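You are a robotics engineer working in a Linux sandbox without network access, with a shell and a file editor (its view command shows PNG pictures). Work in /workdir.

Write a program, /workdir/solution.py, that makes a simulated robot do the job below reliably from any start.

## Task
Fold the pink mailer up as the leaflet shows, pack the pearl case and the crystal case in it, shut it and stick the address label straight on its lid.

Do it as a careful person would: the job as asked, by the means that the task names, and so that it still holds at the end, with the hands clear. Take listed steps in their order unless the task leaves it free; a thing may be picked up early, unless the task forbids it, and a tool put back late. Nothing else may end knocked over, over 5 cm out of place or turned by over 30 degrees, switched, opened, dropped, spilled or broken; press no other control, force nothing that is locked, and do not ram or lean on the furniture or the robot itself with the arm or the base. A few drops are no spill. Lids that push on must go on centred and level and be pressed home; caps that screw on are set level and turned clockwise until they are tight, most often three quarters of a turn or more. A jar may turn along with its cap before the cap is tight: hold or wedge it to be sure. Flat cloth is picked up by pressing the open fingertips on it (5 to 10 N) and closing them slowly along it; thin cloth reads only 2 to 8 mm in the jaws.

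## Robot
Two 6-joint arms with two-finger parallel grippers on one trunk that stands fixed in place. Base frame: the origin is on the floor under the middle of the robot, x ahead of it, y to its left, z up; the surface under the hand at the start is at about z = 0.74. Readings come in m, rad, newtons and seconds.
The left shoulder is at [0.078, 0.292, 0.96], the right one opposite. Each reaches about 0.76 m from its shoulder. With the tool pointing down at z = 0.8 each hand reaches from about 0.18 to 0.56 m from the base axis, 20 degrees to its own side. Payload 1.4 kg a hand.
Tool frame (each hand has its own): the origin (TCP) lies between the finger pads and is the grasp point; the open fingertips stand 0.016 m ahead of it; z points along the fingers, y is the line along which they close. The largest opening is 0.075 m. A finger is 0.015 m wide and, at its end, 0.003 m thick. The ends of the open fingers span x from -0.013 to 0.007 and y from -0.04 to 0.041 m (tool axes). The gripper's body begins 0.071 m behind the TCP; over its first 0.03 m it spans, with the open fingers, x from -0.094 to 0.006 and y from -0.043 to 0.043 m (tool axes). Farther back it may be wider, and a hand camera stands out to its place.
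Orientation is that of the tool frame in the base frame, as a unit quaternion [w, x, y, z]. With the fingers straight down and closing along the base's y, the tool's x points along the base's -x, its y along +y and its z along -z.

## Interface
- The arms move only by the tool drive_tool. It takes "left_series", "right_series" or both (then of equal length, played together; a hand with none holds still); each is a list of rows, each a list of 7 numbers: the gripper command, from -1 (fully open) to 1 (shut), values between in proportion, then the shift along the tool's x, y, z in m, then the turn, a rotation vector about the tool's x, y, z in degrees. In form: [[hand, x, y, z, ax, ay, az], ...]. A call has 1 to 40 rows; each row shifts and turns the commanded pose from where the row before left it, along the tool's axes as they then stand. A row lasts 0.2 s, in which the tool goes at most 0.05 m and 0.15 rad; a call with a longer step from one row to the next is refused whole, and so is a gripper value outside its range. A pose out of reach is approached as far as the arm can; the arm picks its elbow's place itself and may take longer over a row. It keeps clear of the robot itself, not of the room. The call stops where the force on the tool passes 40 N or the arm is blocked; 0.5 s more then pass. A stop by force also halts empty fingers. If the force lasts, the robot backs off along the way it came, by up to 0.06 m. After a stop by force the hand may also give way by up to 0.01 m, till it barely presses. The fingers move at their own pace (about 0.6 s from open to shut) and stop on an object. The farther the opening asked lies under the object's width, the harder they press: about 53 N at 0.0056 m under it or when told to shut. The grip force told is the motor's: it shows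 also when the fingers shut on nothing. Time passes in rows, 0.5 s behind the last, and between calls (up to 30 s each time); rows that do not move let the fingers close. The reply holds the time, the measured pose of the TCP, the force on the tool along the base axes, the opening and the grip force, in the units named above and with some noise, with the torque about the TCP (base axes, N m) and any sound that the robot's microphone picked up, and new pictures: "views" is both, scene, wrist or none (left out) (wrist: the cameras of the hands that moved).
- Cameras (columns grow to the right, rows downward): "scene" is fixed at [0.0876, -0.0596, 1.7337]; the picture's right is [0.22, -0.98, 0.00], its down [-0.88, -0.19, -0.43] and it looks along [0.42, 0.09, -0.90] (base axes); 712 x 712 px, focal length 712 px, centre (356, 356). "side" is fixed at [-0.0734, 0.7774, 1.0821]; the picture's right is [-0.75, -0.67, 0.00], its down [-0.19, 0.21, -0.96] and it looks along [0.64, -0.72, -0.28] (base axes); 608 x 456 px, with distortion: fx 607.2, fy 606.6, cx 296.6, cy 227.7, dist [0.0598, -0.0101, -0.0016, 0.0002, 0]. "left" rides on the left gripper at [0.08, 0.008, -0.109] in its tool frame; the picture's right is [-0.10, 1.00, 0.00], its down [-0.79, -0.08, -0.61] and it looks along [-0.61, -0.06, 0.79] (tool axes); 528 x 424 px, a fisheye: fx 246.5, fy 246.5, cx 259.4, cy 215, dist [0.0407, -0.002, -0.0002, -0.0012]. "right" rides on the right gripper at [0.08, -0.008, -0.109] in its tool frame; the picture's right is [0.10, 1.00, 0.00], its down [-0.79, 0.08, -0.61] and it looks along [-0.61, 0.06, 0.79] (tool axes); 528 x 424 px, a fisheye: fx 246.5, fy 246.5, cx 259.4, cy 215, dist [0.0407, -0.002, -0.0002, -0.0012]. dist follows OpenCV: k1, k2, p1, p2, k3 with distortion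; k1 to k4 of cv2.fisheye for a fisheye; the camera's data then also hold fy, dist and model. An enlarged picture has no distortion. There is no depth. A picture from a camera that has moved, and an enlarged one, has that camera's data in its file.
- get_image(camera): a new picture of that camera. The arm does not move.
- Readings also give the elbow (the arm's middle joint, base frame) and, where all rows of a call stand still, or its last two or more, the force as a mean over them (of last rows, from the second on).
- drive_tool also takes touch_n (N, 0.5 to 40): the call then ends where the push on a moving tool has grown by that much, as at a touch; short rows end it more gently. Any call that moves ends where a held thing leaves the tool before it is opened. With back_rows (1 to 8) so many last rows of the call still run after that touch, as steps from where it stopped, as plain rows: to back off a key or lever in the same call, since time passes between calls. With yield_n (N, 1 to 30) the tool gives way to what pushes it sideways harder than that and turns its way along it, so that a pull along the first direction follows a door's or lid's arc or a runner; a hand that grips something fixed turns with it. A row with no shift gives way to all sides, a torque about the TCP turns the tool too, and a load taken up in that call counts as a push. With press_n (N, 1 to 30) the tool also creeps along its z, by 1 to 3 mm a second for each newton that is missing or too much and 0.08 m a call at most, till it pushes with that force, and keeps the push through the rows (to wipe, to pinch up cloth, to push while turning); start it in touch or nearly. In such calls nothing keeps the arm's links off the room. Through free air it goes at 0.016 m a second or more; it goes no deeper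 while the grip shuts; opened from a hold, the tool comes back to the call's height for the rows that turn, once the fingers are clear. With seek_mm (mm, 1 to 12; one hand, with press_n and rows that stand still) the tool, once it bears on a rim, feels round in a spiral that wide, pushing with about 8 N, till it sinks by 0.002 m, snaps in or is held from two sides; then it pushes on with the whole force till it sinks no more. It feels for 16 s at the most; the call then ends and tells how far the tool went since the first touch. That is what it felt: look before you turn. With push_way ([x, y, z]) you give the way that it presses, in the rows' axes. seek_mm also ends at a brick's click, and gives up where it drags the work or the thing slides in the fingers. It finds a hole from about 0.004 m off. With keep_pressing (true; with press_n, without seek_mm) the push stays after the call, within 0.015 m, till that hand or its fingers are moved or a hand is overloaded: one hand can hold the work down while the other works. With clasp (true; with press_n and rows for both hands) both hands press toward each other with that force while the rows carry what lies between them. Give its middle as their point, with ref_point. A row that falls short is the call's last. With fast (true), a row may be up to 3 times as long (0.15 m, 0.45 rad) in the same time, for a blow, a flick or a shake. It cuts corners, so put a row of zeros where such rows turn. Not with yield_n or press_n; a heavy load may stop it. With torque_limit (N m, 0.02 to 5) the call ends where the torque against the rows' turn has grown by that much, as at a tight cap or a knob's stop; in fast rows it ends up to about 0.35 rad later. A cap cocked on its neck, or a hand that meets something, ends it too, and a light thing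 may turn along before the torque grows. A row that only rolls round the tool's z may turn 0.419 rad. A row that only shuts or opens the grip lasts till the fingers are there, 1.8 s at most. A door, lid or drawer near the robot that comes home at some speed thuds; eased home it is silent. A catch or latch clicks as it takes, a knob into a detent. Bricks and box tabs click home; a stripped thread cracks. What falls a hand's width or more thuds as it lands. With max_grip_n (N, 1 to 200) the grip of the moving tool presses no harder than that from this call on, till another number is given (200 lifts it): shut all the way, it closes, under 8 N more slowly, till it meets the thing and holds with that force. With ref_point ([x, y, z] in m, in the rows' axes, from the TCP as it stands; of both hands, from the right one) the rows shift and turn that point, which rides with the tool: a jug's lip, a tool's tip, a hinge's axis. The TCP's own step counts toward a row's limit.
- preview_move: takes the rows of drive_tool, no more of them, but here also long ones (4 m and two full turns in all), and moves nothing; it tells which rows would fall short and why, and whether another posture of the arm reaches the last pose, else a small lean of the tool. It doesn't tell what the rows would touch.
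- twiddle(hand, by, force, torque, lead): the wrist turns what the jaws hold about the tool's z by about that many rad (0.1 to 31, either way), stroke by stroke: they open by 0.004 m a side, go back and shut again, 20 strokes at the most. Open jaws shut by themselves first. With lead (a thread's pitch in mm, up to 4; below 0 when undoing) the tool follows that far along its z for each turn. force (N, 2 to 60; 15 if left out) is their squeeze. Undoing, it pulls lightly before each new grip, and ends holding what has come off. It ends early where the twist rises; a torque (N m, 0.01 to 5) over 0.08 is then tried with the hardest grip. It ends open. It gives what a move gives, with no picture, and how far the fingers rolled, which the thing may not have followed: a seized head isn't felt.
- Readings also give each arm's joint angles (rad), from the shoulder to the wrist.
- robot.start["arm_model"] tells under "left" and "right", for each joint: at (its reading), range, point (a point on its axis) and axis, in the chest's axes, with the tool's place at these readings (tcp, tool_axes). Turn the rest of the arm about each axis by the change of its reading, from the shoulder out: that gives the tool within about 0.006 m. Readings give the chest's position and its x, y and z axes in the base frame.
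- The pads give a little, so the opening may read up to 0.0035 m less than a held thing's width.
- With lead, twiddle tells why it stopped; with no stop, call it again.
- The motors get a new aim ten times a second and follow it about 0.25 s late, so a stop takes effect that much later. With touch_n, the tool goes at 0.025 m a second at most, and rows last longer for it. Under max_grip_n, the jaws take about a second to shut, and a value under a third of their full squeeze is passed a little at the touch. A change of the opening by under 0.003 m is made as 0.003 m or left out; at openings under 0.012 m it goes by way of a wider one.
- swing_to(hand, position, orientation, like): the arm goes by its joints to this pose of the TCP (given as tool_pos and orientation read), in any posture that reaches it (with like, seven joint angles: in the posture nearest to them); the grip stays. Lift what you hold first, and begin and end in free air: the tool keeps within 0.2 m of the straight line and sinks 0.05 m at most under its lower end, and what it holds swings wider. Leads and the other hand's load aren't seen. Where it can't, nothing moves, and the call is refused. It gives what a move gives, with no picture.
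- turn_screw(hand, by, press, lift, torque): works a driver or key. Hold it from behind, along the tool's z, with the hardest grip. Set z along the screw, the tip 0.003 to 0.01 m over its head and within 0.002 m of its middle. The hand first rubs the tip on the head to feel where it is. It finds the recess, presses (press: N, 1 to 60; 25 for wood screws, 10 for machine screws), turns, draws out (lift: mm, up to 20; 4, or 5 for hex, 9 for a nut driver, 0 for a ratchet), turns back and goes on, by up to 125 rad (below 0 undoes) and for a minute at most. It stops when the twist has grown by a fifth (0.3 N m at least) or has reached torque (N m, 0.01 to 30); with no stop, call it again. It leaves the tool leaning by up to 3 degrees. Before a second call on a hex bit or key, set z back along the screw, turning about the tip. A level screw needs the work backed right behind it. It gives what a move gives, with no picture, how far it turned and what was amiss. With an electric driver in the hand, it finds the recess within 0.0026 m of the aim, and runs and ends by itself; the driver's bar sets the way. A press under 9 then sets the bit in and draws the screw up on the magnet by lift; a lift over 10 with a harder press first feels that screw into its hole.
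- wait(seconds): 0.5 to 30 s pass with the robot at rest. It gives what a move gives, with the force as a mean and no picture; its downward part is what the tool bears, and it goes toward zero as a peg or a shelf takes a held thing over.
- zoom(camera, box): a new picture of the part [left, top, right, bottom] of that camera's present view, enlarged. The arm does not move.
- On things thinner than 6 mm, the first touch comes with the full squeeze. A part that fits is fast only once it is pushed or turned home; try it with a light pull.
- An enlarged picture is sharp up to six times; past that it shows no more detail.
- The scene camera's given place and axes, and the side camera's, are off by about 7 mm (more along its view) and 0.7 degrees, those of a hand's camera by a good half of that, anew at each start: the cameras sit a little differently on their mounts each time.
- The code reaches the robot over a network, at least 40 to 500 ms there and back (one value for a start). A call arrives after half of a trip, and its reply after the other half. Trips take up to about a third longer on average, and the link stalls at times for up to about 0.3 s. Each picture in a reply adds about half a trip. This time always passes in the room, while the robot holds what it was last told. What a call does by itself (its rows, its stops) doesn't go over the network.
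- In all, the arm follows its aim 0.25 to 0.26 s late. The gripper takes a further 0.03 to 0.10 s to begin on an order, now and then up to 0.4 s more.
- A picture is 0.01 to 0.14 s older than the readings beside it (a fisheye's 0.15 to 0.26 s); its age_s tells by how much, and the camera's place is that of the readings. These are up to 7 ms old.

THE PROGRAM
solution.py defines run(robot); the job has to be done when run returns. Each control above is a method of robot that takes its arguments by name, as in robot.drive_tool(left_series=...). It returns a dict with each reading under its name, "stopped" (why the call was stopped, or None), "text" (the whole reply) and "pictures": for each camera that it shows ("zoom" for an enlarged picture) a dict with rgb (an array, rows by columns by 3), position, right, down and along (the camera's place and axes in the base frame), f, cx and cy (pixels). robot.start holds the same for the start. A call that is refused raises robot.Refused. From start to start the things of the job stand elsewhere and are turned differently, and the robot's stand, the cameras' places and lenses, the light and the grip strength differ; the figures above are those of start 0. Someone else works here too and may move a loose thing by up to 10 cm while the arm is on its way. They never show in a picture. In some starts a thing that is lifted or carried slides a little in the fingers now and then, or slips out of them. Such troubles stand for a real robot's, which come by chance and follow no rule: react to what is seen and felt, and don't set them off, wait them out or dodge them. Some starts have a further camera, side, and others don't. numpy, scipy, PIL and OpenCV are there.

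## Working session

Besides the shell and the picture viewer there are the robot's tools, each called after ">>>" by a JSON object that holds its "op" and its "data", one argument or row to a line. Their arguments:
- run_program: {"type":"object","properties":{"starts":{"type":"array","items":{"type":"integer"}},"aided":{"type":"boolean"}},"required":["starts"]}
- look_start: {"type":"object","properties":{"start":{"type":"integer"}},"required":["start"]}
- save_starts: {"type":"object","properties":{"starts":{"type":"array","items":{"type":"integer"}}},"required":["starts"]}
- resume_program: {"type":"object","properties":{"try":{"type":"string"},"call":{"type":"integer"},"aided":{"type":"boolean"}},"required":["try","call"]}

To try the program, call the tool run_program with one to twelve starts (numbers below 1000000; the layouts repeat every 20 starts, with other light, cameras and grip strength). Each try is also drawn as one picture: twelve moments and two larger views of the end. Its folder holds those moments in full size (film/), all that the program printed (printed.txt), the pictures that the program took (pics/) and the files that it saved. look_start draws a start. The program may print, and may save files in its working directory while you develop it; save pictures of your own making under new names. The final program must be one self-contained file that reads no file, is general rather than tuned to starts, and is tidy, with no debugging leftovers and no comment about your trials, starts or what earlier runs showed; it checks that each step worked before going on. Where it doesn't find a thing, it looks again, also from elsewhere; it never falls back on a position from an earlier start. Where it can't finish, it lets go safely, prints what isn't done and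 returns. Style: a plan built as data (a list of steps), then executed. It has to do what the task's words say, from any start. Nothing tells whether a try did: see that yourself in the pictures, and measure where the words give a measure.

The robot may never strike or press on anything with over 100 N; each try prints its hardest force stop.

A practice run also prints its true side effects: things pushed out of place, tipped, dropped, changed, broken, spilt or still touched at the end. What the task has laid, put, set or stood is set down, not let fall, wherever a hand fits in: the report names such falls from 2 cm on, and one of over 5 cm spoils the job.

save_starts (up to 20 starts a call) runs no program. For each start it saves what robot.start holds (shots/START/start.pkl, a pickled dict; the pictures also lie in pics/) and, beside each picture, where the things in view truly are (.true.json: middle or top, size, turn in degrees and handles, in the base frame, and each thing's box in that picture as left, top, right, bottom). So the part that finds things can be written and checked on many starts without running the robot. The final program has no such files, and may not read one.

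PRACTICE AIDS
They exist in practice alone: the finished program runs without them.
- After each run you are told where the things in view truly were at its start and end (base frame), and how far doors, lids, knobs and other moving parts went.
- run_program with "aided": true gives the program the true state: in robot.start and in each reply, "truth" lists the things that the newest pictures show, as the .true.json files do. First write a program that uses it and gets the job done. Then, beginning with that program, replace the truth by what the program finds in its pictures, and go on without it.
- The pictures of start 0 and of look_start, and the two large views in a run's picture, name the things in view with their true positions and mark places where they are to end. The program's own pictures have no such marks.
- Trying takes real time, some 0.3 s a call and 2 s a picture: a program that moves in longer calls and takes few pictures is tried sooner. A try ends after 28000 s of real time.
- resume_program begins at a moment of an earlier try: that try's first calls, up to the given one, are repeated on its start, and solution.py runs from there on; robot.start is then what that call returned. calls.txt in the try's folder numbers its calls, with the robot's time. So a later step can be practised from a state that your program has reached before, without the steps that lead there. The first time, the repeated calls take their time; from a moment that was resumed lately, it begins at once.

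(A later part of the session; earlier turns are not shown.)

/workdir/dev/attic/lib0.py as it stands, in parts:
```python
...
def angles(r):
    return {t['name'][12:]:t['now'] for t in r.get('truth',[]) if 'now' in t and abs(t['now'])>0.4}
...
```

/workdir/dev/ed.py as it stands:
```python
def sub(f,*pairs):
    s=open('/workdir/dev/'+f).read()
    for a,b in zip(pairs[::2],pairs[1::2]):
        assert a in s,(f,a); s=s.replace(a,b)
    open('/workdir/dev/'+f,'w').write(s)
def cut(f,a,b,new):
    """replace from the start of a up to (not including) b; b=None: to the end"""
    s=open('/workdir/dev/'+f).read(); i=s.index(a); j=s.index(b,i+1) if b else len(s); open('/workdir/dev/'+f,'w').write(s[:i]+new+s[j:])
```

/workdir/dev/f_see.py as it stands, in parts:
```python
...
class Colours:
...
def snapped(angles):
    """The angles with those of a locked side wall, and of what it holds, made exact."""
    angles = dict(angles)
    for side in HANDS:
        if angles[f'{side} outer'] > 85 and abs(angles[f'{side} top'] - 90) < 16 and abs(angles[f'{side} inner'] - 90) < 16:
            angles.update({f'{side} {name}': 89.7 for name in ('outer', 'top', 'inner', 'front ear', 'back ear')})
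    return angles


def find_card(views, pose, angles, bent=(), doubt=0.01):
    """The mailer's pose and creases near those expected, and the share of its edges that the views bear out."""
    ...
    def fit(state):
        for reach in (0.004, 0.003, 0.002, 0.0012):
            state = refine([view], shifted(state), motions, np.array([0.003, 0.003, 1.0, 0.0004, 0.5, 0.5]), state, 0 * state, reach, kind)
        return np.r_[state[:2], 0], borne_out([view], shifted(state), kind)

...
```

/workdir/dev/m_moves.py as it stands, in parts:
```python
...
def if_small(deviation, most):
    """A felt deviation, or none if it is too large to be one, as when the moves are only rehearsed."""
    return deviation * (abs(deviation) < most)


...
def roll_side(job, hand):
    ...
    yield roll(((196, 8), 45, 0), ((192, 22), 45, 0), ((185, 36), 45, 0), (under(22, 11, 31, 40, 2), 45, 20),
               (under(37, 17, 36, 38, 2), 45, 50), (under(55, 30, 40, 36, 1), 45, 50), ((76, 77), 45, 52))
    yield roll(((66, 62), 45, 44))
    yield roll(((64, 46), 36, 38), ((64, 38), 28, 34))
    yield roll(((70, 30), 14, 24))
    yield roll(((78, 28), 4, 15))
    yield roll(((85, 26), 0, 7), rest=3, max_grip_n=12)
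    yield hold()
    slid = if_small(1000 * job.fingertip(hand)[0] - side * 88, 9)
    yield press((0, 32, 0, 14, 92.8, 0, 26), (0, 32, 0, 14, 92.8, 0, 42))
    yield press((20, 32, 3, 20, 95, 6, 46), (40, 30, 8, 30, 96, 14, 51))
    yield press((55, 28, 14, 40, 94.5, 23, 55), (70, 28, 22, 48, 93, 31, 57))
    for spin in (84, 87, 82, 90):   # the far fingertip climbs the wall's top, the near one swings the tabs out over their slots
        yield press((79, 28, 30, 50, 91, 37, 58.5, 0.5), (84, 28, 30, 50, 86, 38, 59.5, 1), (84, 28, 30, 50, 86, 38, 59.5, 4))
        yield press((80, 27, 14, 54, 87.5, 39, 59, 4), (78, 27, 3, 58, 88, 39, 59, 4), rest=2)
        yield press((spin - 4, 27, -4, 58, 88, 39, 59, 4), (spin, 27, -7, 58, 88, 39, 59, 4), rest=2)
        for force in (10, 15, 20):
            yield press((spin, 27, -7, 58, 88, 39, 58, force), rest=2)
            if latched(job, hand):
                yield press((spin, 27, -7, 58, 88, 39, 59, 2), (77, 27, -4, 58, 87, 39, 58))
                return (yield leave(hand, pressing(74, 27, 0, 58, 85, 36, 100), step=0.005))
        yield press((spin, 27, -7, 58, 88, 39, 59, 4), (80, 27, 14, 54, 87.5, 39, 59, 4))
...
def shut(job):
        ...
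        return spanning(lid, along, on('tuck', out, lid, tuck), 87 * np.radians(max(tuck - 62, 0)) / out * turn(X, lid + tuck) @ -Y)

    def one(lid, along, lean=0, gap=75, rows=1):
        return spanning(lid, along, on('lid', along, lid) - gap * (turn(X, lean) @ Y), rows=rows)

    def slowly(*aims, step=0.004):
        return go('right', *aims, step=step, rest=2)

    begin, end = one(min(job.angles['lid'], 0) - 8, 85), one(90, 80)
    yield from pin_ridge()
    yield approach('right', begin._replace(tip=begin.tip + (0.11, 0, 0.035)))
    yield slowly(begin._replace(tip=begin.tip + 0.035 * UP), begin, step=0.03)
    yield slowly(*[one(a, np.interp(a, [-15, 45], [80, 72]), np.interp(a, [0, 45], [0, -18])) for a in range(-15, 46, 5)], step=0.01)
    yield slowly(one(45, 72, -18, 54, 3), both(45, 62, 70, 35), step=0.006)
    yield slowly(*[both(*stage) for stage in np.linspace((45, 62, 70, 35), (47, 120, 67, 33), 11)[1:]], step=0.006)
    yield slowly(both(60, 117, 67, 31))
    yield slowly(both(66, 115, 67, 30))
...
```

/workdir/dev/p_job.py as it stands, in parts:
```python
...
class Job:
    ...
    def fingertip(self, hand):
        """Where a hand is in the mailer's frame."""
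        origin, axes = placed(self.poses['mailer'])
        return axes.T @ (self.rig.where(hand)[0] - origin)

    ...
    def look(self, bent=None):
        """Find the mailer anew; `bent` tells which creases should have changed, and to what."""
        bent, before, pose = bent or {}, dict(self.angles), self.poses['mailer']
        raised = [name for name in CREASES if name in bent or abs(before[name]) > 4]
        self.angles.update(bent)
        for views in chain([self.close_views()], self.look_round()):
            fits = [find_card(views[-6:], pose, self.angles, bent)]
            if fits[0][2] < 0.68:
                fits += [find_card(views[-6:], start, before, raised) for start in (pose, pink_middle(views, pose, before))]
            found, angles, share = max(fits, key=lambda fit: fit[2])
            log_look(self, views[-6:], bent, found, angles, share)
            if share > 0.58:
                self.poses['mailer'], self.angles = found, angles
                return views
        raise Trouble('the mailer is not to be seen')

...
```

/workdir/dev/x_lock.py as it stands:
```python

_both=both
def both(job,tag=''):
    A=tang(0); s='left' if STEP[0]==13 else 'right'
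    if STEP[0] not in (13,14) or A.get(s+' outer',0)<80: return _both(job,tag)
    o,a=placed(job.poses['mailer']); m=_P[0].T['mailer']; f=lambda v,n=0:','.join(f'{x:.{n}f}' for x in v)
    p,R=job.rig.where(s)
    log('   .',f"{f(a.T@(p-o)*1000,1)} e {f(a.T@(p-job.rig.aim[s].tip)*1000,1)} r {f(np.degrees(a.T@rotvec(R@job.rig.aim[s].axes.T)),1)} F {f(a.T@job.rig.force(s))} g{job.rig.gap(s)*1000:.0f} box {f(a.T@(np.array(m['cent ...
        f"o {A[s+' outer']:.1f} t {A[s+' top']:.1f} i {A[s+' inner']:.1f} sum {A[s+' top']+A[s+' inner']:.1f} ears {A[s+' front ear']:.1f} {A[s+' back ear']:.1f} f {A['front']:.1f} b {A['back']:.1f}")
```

```bash
cd /workdir/dev && python3 - <<'EOF'
import sys; sys.path.insert(0,'/workdir/dev')
from ed import *
sub('p_job.py',"""            if fits[0][2] < 0.68:
                fits +=""","""            if any(abs(before[name] - angle) > 20 for name, angle in bent.items()):
                fits += [fit for fit in [find_card(views[-6:], pose, before, bent)] if fit[2] > fits[0][2] + 0.05]
            if fits[-1][2] < 0.68:
                fits +=""")
sub('f_see.py',"""('outer', 'top', 'inner', 'front ear', 'back ear')})
""","""('outer', 'top', 'inner', 'front ear', 'back ear')})
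            angles.update(back=90.0, lid=angles['lid'] + angles['back'] - 90)
""")
sub('m_moves.py',"one(min(job.angles['lid'], 0) - 8, 85)","one(np.clip(job.angles['lid'], -15, 0) - 21, 88)",
"""    slid = if_small(1000 * job.fingertip(hand)[0] - side * 88, 9)
""","""    slid = felt = if_small(1000 * job.fingertip(hand)[0] - side * 88, 9)
""","""    for spin in (84, 87, 82, 90):   # the far fingertip climbs the wall's top, the near one swings the tabs out over their slots
""","""    for further, spin in ((1.5, 84), (4.5, 85), (7, 87), (-1, 84)):
        slid = felt + side * further    # the far fingertip climbs the wall's top, the near one swings the tabs out over their slots
""")
EOF
grep -n "lid" p_job.py | head -20; cat dryall; ./bld x_lock.py && ./dryall
```

```text
12:BEARINGS = [(0, 0, 0), (60, 0, 0), (-70, 0, 0), (0, 20, 180), (0, 15, 90), (-70, 15, 0)]    # body, tilt and lean of a left hand that slides things
329:        hand, shut = max(reach, key=reach.get), self.angles['lid'] > 45
366:        """Slide a thing along the first part of the route under the fingertips: of both hands if they can, for one cannot turn it."""
377:            raise Trouble(f'no hand can slide the {name}')
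442:        """Slide a case that no hand can take to the nearest spot where one can."""
533:def label_on_lid(job):
534:    """Where on the lid the label lies (mm)."""
539:        raise Trouble('the label is not on the lid')
547:    label_on_lid(job)
551:    middle = label_on_lid(job)
554:    label_on_lid(job)
576:        ('shut the lid', bend, {'lid': (85, 90, 95)}, shut),
578:        ('lay the label on the lid', stick_label),
#!/bin/bash
(./dry 0 1 2 3 4 5 6 7 8 9 > /tmp/a.txt 2>&1 &  ./dry 10 11 12 13 14 15 16 17 18 19 > /tmp/b.txt 2>&1; wait); cat /tmp/a.txt /tmp/b.txt | sed 's/Traceback.*in run//' | cut -c1-260
built 127823
0 2:42,2,-90r14 3:38,0,-90r14 4:31,0,-90r14 8:34,0,-90r14 13:38,0,-90r14 P373,1,35,0r 23:37,0,-90r14 35s ok
1 2:30,-6,-90r14 2:30,-6,-90r14 4:29,-2,-102r14 5:32,-6,-90r14 10:35,-6,-90r14 P380,1,35,0r 21:40,0,-90r14 23:37,0,-90r14 37s ok
2 2:30,-6,-96r10 Sp 2:30,-6,-96r14 3:30,-6,-90r14 3:30,-6,-90r14 4:27,-4,-72r14 5:32,-6,-90r14 10:35,-6,-90r14 11:36,-8,-84r14 13:40,-12,-96r14 T21( no hand can reach the label) T21( no hand can reach the label) T21( no hand can reach the label) T21( no hand c
3 2:37,0,-90r14 2:34,0,-90r14 3:32,0,-90r14 10:35,0,-90r14 P371,1,35,0r 21:40,0,-90r14 23:37,0,-90r14 37s ok
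4 2:35,0,-90r14 Sp 2:35,0,-90r14 6:33,-2,-90r14 10:37,6,-96r14 Sc 10:35,6,-90r14 12:35,0,-90r14 14:42,6,-90r14 19:42,0,-90r14 20:40,0,-90r14 T21( no hand can reach the label) T21( no hand can reach the label) T21( no hand can reach the label) T21( no hand can 
5 3:31,0,-90r14 8:33,0,-90r12 13:36,-2,-90r14 14:36,8,-78r14 Fp Sp 19:36,0,-90r14 P444,1,35,0r 21:40,0,-90r14 23:37,0,-90r14 43s ok
6 2:32,-2,-90r14 2:33,0,-90r14 4:31,0,-90r14 8:34,0,-90r14 13:38,0,-90r14 Sc P410,1,35,0r 23:37,0,-90r14 35s ok
7 3:30,-12,-90r14 4:30,0,-90r10 Sp 4:30,0,-90r10 Sc 4:30,0,-90r14 4:30,0,-90r14 5:31,0,-84r14 8:32,2,-126r14 9:33,10,-96r10 10:32,4,-72r13 11:32,8,-102r14 12:32,6,-90r14 13:38,0,-90r14 P470,-1,35,0r 21:39,0,-72r14 62s ok
8 3:34,0,-90r14 6:31,0,-90r14 8:34,0,-90r14 13:38,0,-90r14 P364,1,35,0r 23:37,0,-90r14 29s ok
9 2:30,0,-90r14 5:32,0,-90r14 10:33,4,-84r8 11:32,0,-102r14 12:32,0,-90r14 13:36,-2,-90r14 14:36,8,-90r14 Sc Sp 20:36,0,-90r14 P476,-1,35,0r 21:39,0,-72r14 49s ok
10 2:30,-4,-90r14 4:28,-2,-96r14 5:31,-6,-84r14 8:34,-2,-84r14 11:35,0,-90r10 Sc 11:35,0,-90r14 14:37,4,-90r14 P414,-1,22,0r 21:39,0,-72r14 45s ok
11 3:30,4,-90r10 Sp 3:31,4,-90r14 6:31,0,-90r14 7:32,4,-90r14 10:32,10,-78r10 Sc 10:32,10,-78r14 11:33,0,-96r14 13:38,0,-90r11 14:38,14,-90r14 19:38,0,-90r14 P454,1,35,0r 23:37,0,-90r14 56s ok
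12 2:30,0,-90r14 5:31,0,-84r14 8:32,2,-126r14 9:33,4,-102r9 10:32,2,-78r14 11:32,2,-102r14 12:31,0,-84r14 13:38,0,-90r12 14:36,8,-90r14 Sp 20:36,0,-90r14 P457,-1,35,0r 21:39,0,-72r14 58s ok
13 4:31,0,-90r14 8:36,0,-96r13 13:38,0,-90r14 P355,-1,35,0r 21:39,0,-72r14 28s ok
14 3:39,0,-90r14 4:31,0,-90r14 8:35,0,-90r14 P362,1,35,0r 21:40,0,-90r14 23:37,0,-90r14 28s ok
15 4:33,2,-90r14 6:31,0,-90r14 8:34,0,-90r14 13:38,0,-90r14 P364,-1,35,0r 21:39,0,-72r14 32s ok
16 4:33,2,-90r14 6:31,0,-90r14 8:34,0,-90r14 13:38,0,-90r14 P364,1,35,0r 23:37,0,-90r14 29s ok
17 2:30,0,-90r14 3:30,0,-90r14 5:32,0,-90r14 10:32,0,-78r12 11:32,0,-102r13 12:32,0,-90r14 13:36,-2,-90r14 14:37,10,-90r14 Fp 19:37,0,-90r14 P443,1,35,0r 47s ok
18 3:31,0,-90r10 Sp 3:31,0,-90r14 7:31,0,-96r14 8:34,0,-90r14 13:38,0,-90r11 Sc P426,1,35,0r 23:37,0,-90r14 31s ok
19 2:30,0,-90r14 5:32,0,-90r14 10:35,0,-90r14 P362,1,35,0r 21:40,0,-90r14 23:37,0,-90r14 27s ok
```

```bash
cd /workdir/dev; ls; wc -l [a-s]_*.py y_dev.py; ls /workdir; ls /workdir/runs 2>/dev/null | tail -5
```

```text
a_core.py
aims.pkl
ap
attic
b_rig.py
beam.pkl
bld
c_flat.py
clr.py
d_cal.py
dry
dryall
e_card.py
ed.py
exp1.py
f_see.py
fl.py
g_room.py
lg
lk.py
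looks.py
m_moves.py
mont
n_cases.py
off.py
p_job.py
seg
sm
snap
snaps
t1.py
t10.py
t11.py
t12.py
t13.py
t14.py
t15.py
t16.py
t17.py
t18.py
t19.py
t2.py
t3.py
t4.py
t5.py
t6.py
t7.py
t8.py
t9.py
t_bm.py
t_fd.py
t_tr.py
t_v.py
x_cal2.py
x_exp.py
x_f1.py
x_flip.py
x_lk2.py
x_lock.py
x_truth.py
y_dev.py
   260 a_core.py
   189 b_rig.py
   123 c_flat.py
   129 d_cal.py
    66 e_card.py
   400 f_see.py
    75 g_room.py
   412 m_moves.py
   112 n_cases.py
   614 p_job.py
    90 y_dev.py
  2470 total
dev
old
pics
runs
shots
solution.py
start0
view
080_start32
080_start37
080_start38
081_start38
082_start38
```

```bash
cd /workdir/dev; cat a_core.py b_rig.py
```

```text
"""Fold the pink mailer, pack the two cases in it, shut it and label it."""
import re
from collections import namedtuple
from functools import cached_property
from itertools import chain, permutations, product

import cv2
import numpy as np
from scipy.ndimage import distance_transform_edt, map_coordinates
from scipy.optimize import least_squares
from scipy.spatial import ConvexHull, cKDTree
from scipy.spatial.transform import Rotation

HANDS = ('left', 'right')
OTHER = {'left': 'right', 'right': 'left'}
SIGN = {'left': 1, 'right': -1}             # each hand's side along the base's y
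SIDE = {'left': -1, 'right': 1}             # and along the mailer's x
TABLE = 0.74
X, Y, UP = np.eye(3)
DOWN = np.diag([-1.0, 1.0, -1.0])
TIP = np.array([0.001, 0.0, 0.016])         # middle of the fingers' ends, tool frame
OPENING = 0.075
GIVE = (0.025, 0.021, 0.059, 0.122)         # sag of shoulder, elbow and wrist joints, rad per m of the hand's overhang
SLUMP, PITCH = np.array([0.001, 0.0, -0.0022]), -0.014      # how far the shoulders lie and lean from where they are read
NEUTRAL = np.array([0.35, 0.3, 0.82])       # where the left arm's joint offsets leave its hand's place as read
SERVO = 1 / np.array([300, 300, 300, 16, 16, 10])                   # how far a joint's reading gives, rad per N m
FLEX = np.array([0.0017, 0.0017, 0.004, 0.0085, 0.0137, 0.0137])    # and how far it gives unread


class Trouble(Exception):
    """A step that could not be done."""


# ---------------------------------------------------------------- small geometry

def rot(vector):
    return cv2.Rodrigues(np.asarray(vector, float))[0]


def rotvec(matrix):
    return Rotation.from_matrix(matrix).as_rotvec()


def turn(axis, degrees):
    return rot(np.radians(degrees) * np.asarray(axis, float))


def unit(vector):
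    vector = np.asarray(vector, float)
    return vector / (np.linalg.norm(vector, axis=-1, keepdims=True) + 1e-12)


def heading(degrees):
    return np.array([np.cos(np.radians(degrees)), np.sin(np.radians(degrees)), 0.0])


def wrap(degrees, period=360.0):
    return (degrees + period / 2) % period - period / 2


def stance(body, tilt=0.0, lean=0.0):
    """Fingers down with the gripper's body toward `body`, then its back end tilted toward `lean`."""
    return turn(heading(lean + 90), tilt) @ turn(UP, body) @ DOWN


def placed(pose):
    """Origin and axes of things that lie on the table at (x, y, turn in degrees)."""
    pose = np.asarray(pose, float)
    c, s = np.cos(np.radians(pose[..., 2])), np.sin(np.radians(pose[..., 2]))
    axes = np.stack([c, -s, 0 * c, s, c, 0 * c, 0 * c, 0 * c, 0 * c + 1], -1).reshape(c.shape + (3, 3))
    return pose * [1, 1, 0] + TABLE * UP, axes


def in_room(pose, points):
    """Points of a thing's own frame in the base frame, for one pose of it or for many."""
    origin, axes = placed(pose)
    return origin[..., None, :] + np.asarray(points, float) @ np.swapaxes(axes, -1, -2)


def orthonormal(matrix):
    u, _, v = np.linalg.svd(matrix)
    return u @ v


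# ---------------------------------------------------------------- arms

class Arm:
    """Closed-form kinematics of one arm, with the joint offsets found by calibration.

    A posture is (azimuth, upper arm's slope, forearm's slope, wrist's slope, side tilt, roll).
    """

    def __init__(self, model, chest):
        used = [0, 1, 3, 4, 5, 6]
        points = np.array(model['point'])[used] + chest
        axes = unit(np.array(model['axis'])[used])
        tool = orthonormal(np.array(model['tool_axes']).T)
        tcp = np.array(model['tcp']) + chest
        self.foot = np.r_[points[0, :2], points[1, 2]]
        wrist = points[5] + axes[5] * ((points[4] - points[5]) @ axes[5])
        self.lengths = np.linalg.norm(np.diff([self.foot, *points[1:4], wrist], axis=0), axis=1)
        self.hand = tool.T @ (tcp + tool @ TIP - wrist)
        self.home = self.posture(tcp + tool @ TIP, tool)
        across = heading(np.degrees(self.home[0]) + 90)
        pitch = -np.sign(axes[1:4] @ across)
        slopes = np.diag([np.sign(axes[0, 2]), 0, 0, 0, 0, np.sign(axes[5] @ tool[:, 2])])
        slopes[1:4, 1:4] = np.tril(np.ones((3, 3))) * pitch
        tilted = turn(axes[4], 1.0) @ tool
        slopes[4, 4] = np.sign(self.posture(wrist + tilted @ self.hand, tilted)[4] - self.home[4])
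        self.to_joints = np.linalg.inv(slopes)
        self.at = np.array(model['at'])[used]
        self.range = np.array(model['range'])[used]
        self.tune(np.zeros(6), np.zeros(2))
        self.shift = np.zeros(3)            # what is left of the error at the place where the hand now works
        self.stated = self.mount = None     # the hand camera's place and axes in the tool frame: as given, as found

    def tune(self, offsets, lean):
        """Take the joints' readings to be off by so much, and the shoulder to lean so far about x and y."""
        neutral = self.posture(NEUTRAL * [1, np.sign(self.foot[1]), 1], DOWN)
        tips, axes = self.pose(neutral + np.outer([0, 1], offsets))
        read, true = tips - axes @ TIP
        self.offsets, self.lean, self.shoulder = offsets, rot([lean[0], lean[1] + PITCH, 0]), self.foot + SLUMP + read - true

    def chain(self, posture):
        """Shoulder, elbow, wrist joint, wrist centre, fingertip, and the tool's axes."""
        g = np.asarray(posture, float)
        c, s = np.cos(g)[..., None], np.sin(g)[..., None]
        out = np.concatenate([c[..., 0, :], s[..., 0, :], 0 * c[..., 0, :]], -1)
        across = np.cross(UP, out)
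        points = [self.foot + self.lengths[0] * out]
        for i in (1, 2, 3):
            along = c[..., i, :] * out + s[..., i, :] * UP
            points.append(points[-1] + self.lengths[i] * along)
        z = c[..., 4, :] * along + s[..., 4, :] * across
        x0 = s[..., 3, :] * out - c[..., 3, :] * UP
        x = c[..., 5, :] * x0 + s[..., 5, :] * np.cross(z, x0)
        axes = np.stack([x, np.cross(z, x), z], -1)
        return points + [points[-1] + axes @ self.hand], axes

    def pose(self, posture):
        points, axes = self.chain(posture)
        return points[-1], axes

    def posture(self, tip, axes):
        """The posture for a fingertip pose; NaN where the arm is too short."""
        wrist = tip - axes @ self.hand - self.foot
        out = unit(wrist * [1, 1, 0])
        z = axes[..., 2]
        slope = np.arctan2(z[..., 2], (z * out).sum(-1))
        tilt = np.arcsin(np.clip((z * np.cross(UP, out)).sum(-1), -1, 1))
        x0 = np.sin(slope)[..., None] * out - np.cos(slope)[..., None] * UP
        roll = np.arctan2((axes[..., 0] * np.cross(z, x0)).sum(-1), (axes[..., 0] * x0).sum(-1))
        r0, upper, fore, link = self.lengths
        r = (wrist * out).sum(-1) - r0 - link * np.cos(slope)
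        h = wrist[..., 2] - link * np.sin(slope)
        d = np.hypot(r, h)
        with np.errstate(invalid='ignore'):
            first = np.arctan2(h, r) + np.arccos((upper ** 2 + d ** 2 - fore ** 2) / (2 * upper * d))
            second = np.arctan2(h, r) - np.arccos((fore ** 2 + d ** 2 - upper ** 2) / (2 * fore * d))
        return np.stack([np.arctan2(out[..., 1], out[..., 0]), first, second, slope, tilt, roll], -1)

    def margin(self, posture):
        """How far (rad) the joints are from their ends and the elbow from straight; negative if out of reach."""
        joints = self.at + (posture - self.home) @ self.to_joints.T
        room = np.minimum(joints - self.range[:, 0], self.range[:, 1] - joints)
        bend = posture[..., 1] - posture[..., 2] - 0.25
        return np.nan_to_num(np.minimum(room.min(-1), bend), nan=-1.0)

    def error(self, posture):
        """How far the true posture is from the one read: the offsets, and the sag under the hand's weight."""
        points, axes = self.chain(posture)
        centre = points[-1] + axes @ [-0.01, 0, -0.11]
        out = unit((points[0] - self.foot) * [1, 1, 0])
        pitch = np.cumsum([-give * ((centre - points[i]) * out).sum(-1) for i, give in enumerate(GIVE[:3])], 0)
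        side = GIVE[3] * np.cross(centre - points[3], -UP) * np.cross(unit(points[3] - points[2]), np.cross(UP, out))
        return self.offsets + np.stack([0 * pitch[0], *pitch, side.sum(-1), 0 * pitch[0]], -1)

    def pose_at(self, posture):
        """The true fingertip pose when this posture is read."""
        tip, axes = self.pose(posture + self.error(posture))
        return self.shoulder + self.shift + (tip - self.foot) @ self.lean.T, self.lean @ axes

    def read_at(self, tip, axes):
        """The posture that is read at this true fingertip pose."""
        posture = self.posture(self.foot + (tip - self.shift - self.shoulder) @ self.lean, self.lean.T @ axes)
        return posture - self.error(posture - self.error(posture))

    def give(self, posture, push, softness):
        """How far the posture gives when the fingertip pushes with this force and torque."""
        (tip, axes), (tips, turned) = self.pose(posture), self.pose(posture + 1e-5 * np.eye(6))
        slopes = np.c_[tips - tip, rotvec(turned @ axes.T)] / 1e-5
        to_posture = np.linalg.inv(self.to_joints)
        return to_posture @ (softness * (to_posture.T @ slopes @ push))

    def arc(self, begin, end, step=0.09):
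        """Fingertip poses on the way between two poses when all joints turn evenly."""
        begin, end = self.read_at(*begin), self.read_at(*end)
        count = int(np.nan_to_num(np.abs(end - begin).max()) / step) + 1
        return self.pose_at(begin + np.linspace(0, 1, count + 1)[1:, None] * (end - begin))


# ---------------------------------------------------------------- cameras

CELL = 0.005
GRID = np.stack(np.broadcast_arrays(np.arange(-0.1, 0.95, CELL)[:, None], np.arange(-0.75, 0.75, CELL), TABLE), -1)


class View:
    """A picture with its camera's pose and lens."""

    def __init__(self, picture):
        self.rgb = picture['rgb']
        self.size = np.array(self.rgb.shape[1::-1])
        self.position = np.array(picture['position'], float)
        self.axes = orthonormal(np.array([picture['right'], picture['down'], picture['along']], float).T)
        self.focal = np.array([picture['f'], picture.get('fy', picture['f'])], float)
        self.centre = np.array([picture['cx'], picture['cy']], float)
        self.model = picture.get('model')
        self.dist = picture.get('dist')
        self.doubt = 0.002 if self.model == 'fisheye' else 0.0005     # how far the camera may be from its place, m

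    @cached_property
    def colours(self):
        return Colours(self.rgb)

    def scale(self, points):
        """Pixels per m at these points."""
        return self.focal[0] / np.linalg.norm(points.mean(0) - self.position)

    def lens(self, local):
        """Pixels of points that are given in the camera's frame."""
        if self.model == 'fisheye':
            radius = np.hypot(local[..., 0], local[..., 1])
            angle = np.arctan2(radius, local[..., 2])
            bent = angle * (1 + sum(k * angle ** (2 * i + 2) for i, k in enumerate(self.dist)))
            flat = local[..., :2] * (bent / np.maximum(radius, 1e-9))[..., None]
        else:
            flat = local[..., :2] / np.maximum(local[..., 2:], 1e-3)
            if self.model:
                k1, k2, p1, p2, k3 = self.dist
                a, b = flat[..., 0], flat[..., 1]
                r2 = np.minimum(a * a + b * b, 1.5)
                gain = 1 + k1 * r2 + k2 * r2 ** 2 + k3 * r2 ** 3
                flat = np.stack([a * gain + 2 * p1 * a * b + p2 * (r2 + 2 * a * a),
                                 b * gain + p1 * (r2 + 2 * b * b) + 2 * p2 * a * b], -1)
        return flat * self.focal + self.centre

    def project(self, points):
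        return self.lens((np.asarray(points) - self.position) @ self.axes)

    def sample(self, image, pixels):
        flat = np.clip(pixels - 0.5, -9, 9999).astype(np.float32)
        return cv2.remap(image, flat[..., 0], flat[..., 1], cv2.INTER_LINEAR, borderValue=0)

    def inside(self, pixels, border=4):
        return ((pixels > border) & (pixels < self.size - border)).all(-1)

    def from_above(self, image, height=0.0):
        """An image of this view laid on the map's grid, this high over the table."""
        return self.sample(image, self.project(GRID + height * UP))


# ---------------------------------------------------------------- moving the arms

Aim = namedtuple('Aim', 'tip axes gap push rows', defaults=(None, None, None, None, 1))
FREE = np.zeros(6)


def push(force, lever=(0, 0, 0)):
    """Force and torque at the fingertips' middle for a force that acts this far from it."""
    return np.r_[force, np.cross(lever, force)]


def completed(aim, before):
    """The aim with all that it leaves open taken from the aim before it."""
    return Aim(*(old if new is None else new for old, new in zip(before, aim)))


class Rig:
    """Moves the fingertips through true poses, keeps track of the commands and takes the pictures."""

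    def __init__(self, robot):
        self.robot = robot
        self.reading, self.clicks = {}, 0
        self.note(robot.start)
        chest = np.array([0.0, 0.0, robot.start['chest position'][2]])
        self.arms = {h: Arm(robot.start['arm_model'][h], chest) for h in HANDS}
        self.lenses = {name: View(picture) for name, picture in robot.start['pictures'].items()}
        self.fixed = {}     # a fixed camera's true place, and the turn that its given axes are off by
        self.aim, self.command, self.trim, self.adrift = {}, {}, {}, set()
        self.barred = {h: [] for h in HANDS}    # aims that the arms could not get to
        for h, arm in self.arms.items():
            view, (tip, axes) = self.lenses[h], self.read(h)
            arm.stated = arm.mount = (axes.T @ (view.position - tip), axes.T @ view.axes)
            self.restart(h, self.gap(h))

    def note(self, reply):
        self.reading.update({k: v for k, v in reply.items() if k != 'pictures'})
        self.clicks += sum(line.count('click') for line in reply.get('text', '').splitlines() if line.startswith('heard'))
        return reply

    def call(self, control, **arguments):
        try:
            return self.note(getattr(self.robot, control)(**arguments))
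        except self.robot.Refused as refusal:
            for hand in HANDS:
                self.restart(hand, self.aim[hand].gap)
            raise Trouble(f'{control} was refused: {refusal}') from None

    def restart(self, hand, gap):
        """Take the hand's present pose as its aim, as the robot does after a stop."""
        self.command[hand], self.trim[hand] = self.read(hand), np.zeros(6)
        self.aim[hand] = Aim(*self.where(hand), gap, FREE)
        self.adrift.add(hand)

    def read(self, hand):
        w, x, y, z = self.reading[hand + '_orientation']
        axes = Rotation.from_quat([x, y, z, w]).as_matrix()
        return np.array(self.reading[hand + '_tool_pos']) + axes @ TIP, axes

    def posture(self, hand):
        return self.arms[hand].posture(*self.read(hand))

    def where(self, hand):
        return self.arms[hand].pose_at(self.posture(hand))

    def gap(self, hand):
        return self.reading[hand + '_finger_gap']

    def force(self, hand):
        return np.array(self.reading[hand + '_ft_force'])

    def sweep(self, frames, step, swing):
        """One aim a row for each hand that the frames name."""
        now = {h: self.aim[h] for h in HANDS if any(h in frame for frame in frames)}
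        tracks = {h: [] for h in now}
        for frame in frames:
            goals = {h: completed(frame.get(h, Aim()), now[h]) for h in now}
            legs = {h: (goal.tip - now[h].tip, rotvec(goal.axes @ now[h].axes.T), goal.push - now[h].push)
                    for h, goal in goals.items()}
            needs = [np.linalg.norm(part) / most - 1e-6 for leg in legs.values() for part, most in zip(leg, (step, swing, 6))]
            count = int(np.ceil(max(needs + [goal.rows for goal in goals.values()])))
            for h, (shift, spin, rise) in legs.items():
                tracks[h] += [Aim(now[h].tip + shift * t, rot(spin * t) @ now[h].axes, goals[h].gap, now[h].push + rise * t)
                              for t in np.arange(1, count + 1) / count]
            now = goals
        return tracks

    def play(self, ways, step=0.03, swing=0.11, rest=0, carrying=False, **options):
        """Lead each hand through its list of aims, all in step. Returns why they stopped early, if they did."""
        frames = [{h: way[i] for h, way in ways.items() if i < len(way)} for i in range(max(map(len, ways.values())))]
        tracks = self.sweep(frames + [{}] * rest, step, swing)
        for h, track in tracks.items():
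            postures = self.arms[h].read_at(np.array([t.tip for t in track]), np.array([t.axes for t in track]))
            margins = self.arms[h].margin(postures)
            if margins.min() < min(0.004, self.arms[h].margin(self.posture(h)) - 0.01):
                self.bar(h, track[margins.argmin()])
        while any(tracks.values()):
            before = dict(self.aim)
            series = {h + '_series': self.rows(h, track[:40]) for h, track in tracks.items()}
            reply = self.call('drive_tool', **series, **options)
            stop, short = reply['stopped'], dict(re.findall(r'(left|right) hand out of reach.*?rows? (\d+)', reply['text']))
            for h in HANDS if stop else short:
                self.restart(h, self.aim[h].gap)
            for h in short.keys() & tracks.keys():
                self.bar(h, tracks[h][int(short[h]) - 1])
            if not stop:
                tracks = {h: track[40:] for h, track in tracks.items()}
                continue
            row = re.search(r'stopped in row (\d+)', reply['text'])
            if carrying or not row or 'held thing left' not in reply['text']:
                return stop
            ahead = {h: [before[h]] + tracks.get(h, [before[h]] * max(map(len, tracks.values()))) for h in HANDS}
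            tracks = self.sweep([dict(zip(HANDS, pair)) for pair in zip(*ahead.values())][int(row[1]) - 1:], 0.04, 0.12)
        return None

    def bar(self, hand, aim):
        self.barred[hand].append(aim)
        raise Trouble(f'a pose lies out of the {hand} arm\'s reach')

    def settle(self, hand):
        """Make up for what the joints' friction leaves of the last move."""
        for _ in range(3):
            if np.linalg.norm(self.where(hand)[0] - self.aim[hand].tip) > 0.0006:
                lag = self.arms[hand].read_at(*self.aim[hand][:2]) - self.posture(hand)
                self.trim[hand] = np.clip(self.trim[hand] + lag, -0.04, 0.04)
                self.play({hand: [Aim()]}, rest=2)

    def correct(self, hand, error):
        """Take it that the hand is this far from where it was thought to be."""
        self.arms[hand].shift = self.arms[hand].shift + error
        self.aim[hand] = self.aim[hand]._replace(tip=self.aim[hand].tip + error)

    def travel(self, ways, **options):
        """Swing hands through free air along their lists of aims."""
        self.trim.update({h: np.zeros(6) for h in ways})
        stop = self.play(ways, step=0.04, swing=0.12, **options)
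        if stop:
            raise Trouble(f'a hand was held up on its way: {stop}')
        for h in self.adrift & set(ways):
            self.anchor(h)

    def direct(self, hand, goal):
        """The aims that lead to a goal with all joints turning evenly."""
        return [Aim(*pose, goal.gap, FREE) for pose in zip(*self.arms[hand].arc(self.aim[hand][:2], goal[:2]))]

    def anchor(self, hand):
        """Give the hand its present command anew as an absolute pose, since a stop leaves it unknown."""
        tip, axes = self.command[hand]
        x, y, z, w = Rotation.from_matrix(axes).as_quat().tolist()
        self.call('swing_to', hand=hand, position=(tip - axes @ TIP).tolist(), orientation=[w, x, y, z],
                  like=list(self.reading[hand + '_joint angles']))
        self.adrift.discard(hand)

    def rows(self, hand, track):
        arm, rows = self.arms[hand], []
        for aim in track:
            posture = arm.read_at(aim.tip, aim.axes)
            tip, axes = arm.pose(posture + self.trim[hand] + arm.give(posture, aim.push, SERVO + FLEX))
            old_tip, old_axes = self.command[hand]
            shift = old_axes.T @ (tip - axes @ TIP - old_tip + old_axes @ TIP)
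            grip = np.clip(1 - 2 * aim.gap / OPENING, -1, 1)
            rows.append([float(v) for v in (grip, *shift, *np.degrees(rotvec(old_axes.T @ axes)))])
            self.command[hand], self.aim[hand] = (tip, axes), aim
        return rows

    def camera(self, name):
        """A camera's true place, its true axes and the axes that the robot gives for it."""
        if name in HANDS:
            arm, (tip, axes) = self.arms[name], self.where(name)
            return tip + axes @ arm.mount[0], axes @ arm.mount[1], self.read(name)[1] @ arm.stated[1]
        lens = self.lenses[name]
        position, error = self.fixed.get(name, (lens.position, np.eye(3)))
        return position, error @ lens.axes, lens.axes

    def see(self, name, points=None, border=10):
        """A new view of a camera, put where the camera truly is; with points, enlarged round them. None if they are out of it."""
        if points is None:
            picture = self.call('get_image', camera=name)['pictures'][name]
        else:
            lens, (position, axes, _) = self.lenses[name], self.camera(name)
            pixels = lens.lens((np.reshape(points, (-1, 3)) - position) @ axes)
            low, high = np.maximum(pixels.min(0) - border, 0), np.minimum(pixels.max(0) + border, lens.size)
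            if (high - low).min() < border:
                return None
            picture = self.call('zoom', camera=name, box=[int(v) for v in (*low, *high)])['pictures']['zoom']
        view, (position, axes, given) = View(picture), self.camera(name)
        view.position, view.axes = position, axes @ given.T @ view.axes
        return view
```

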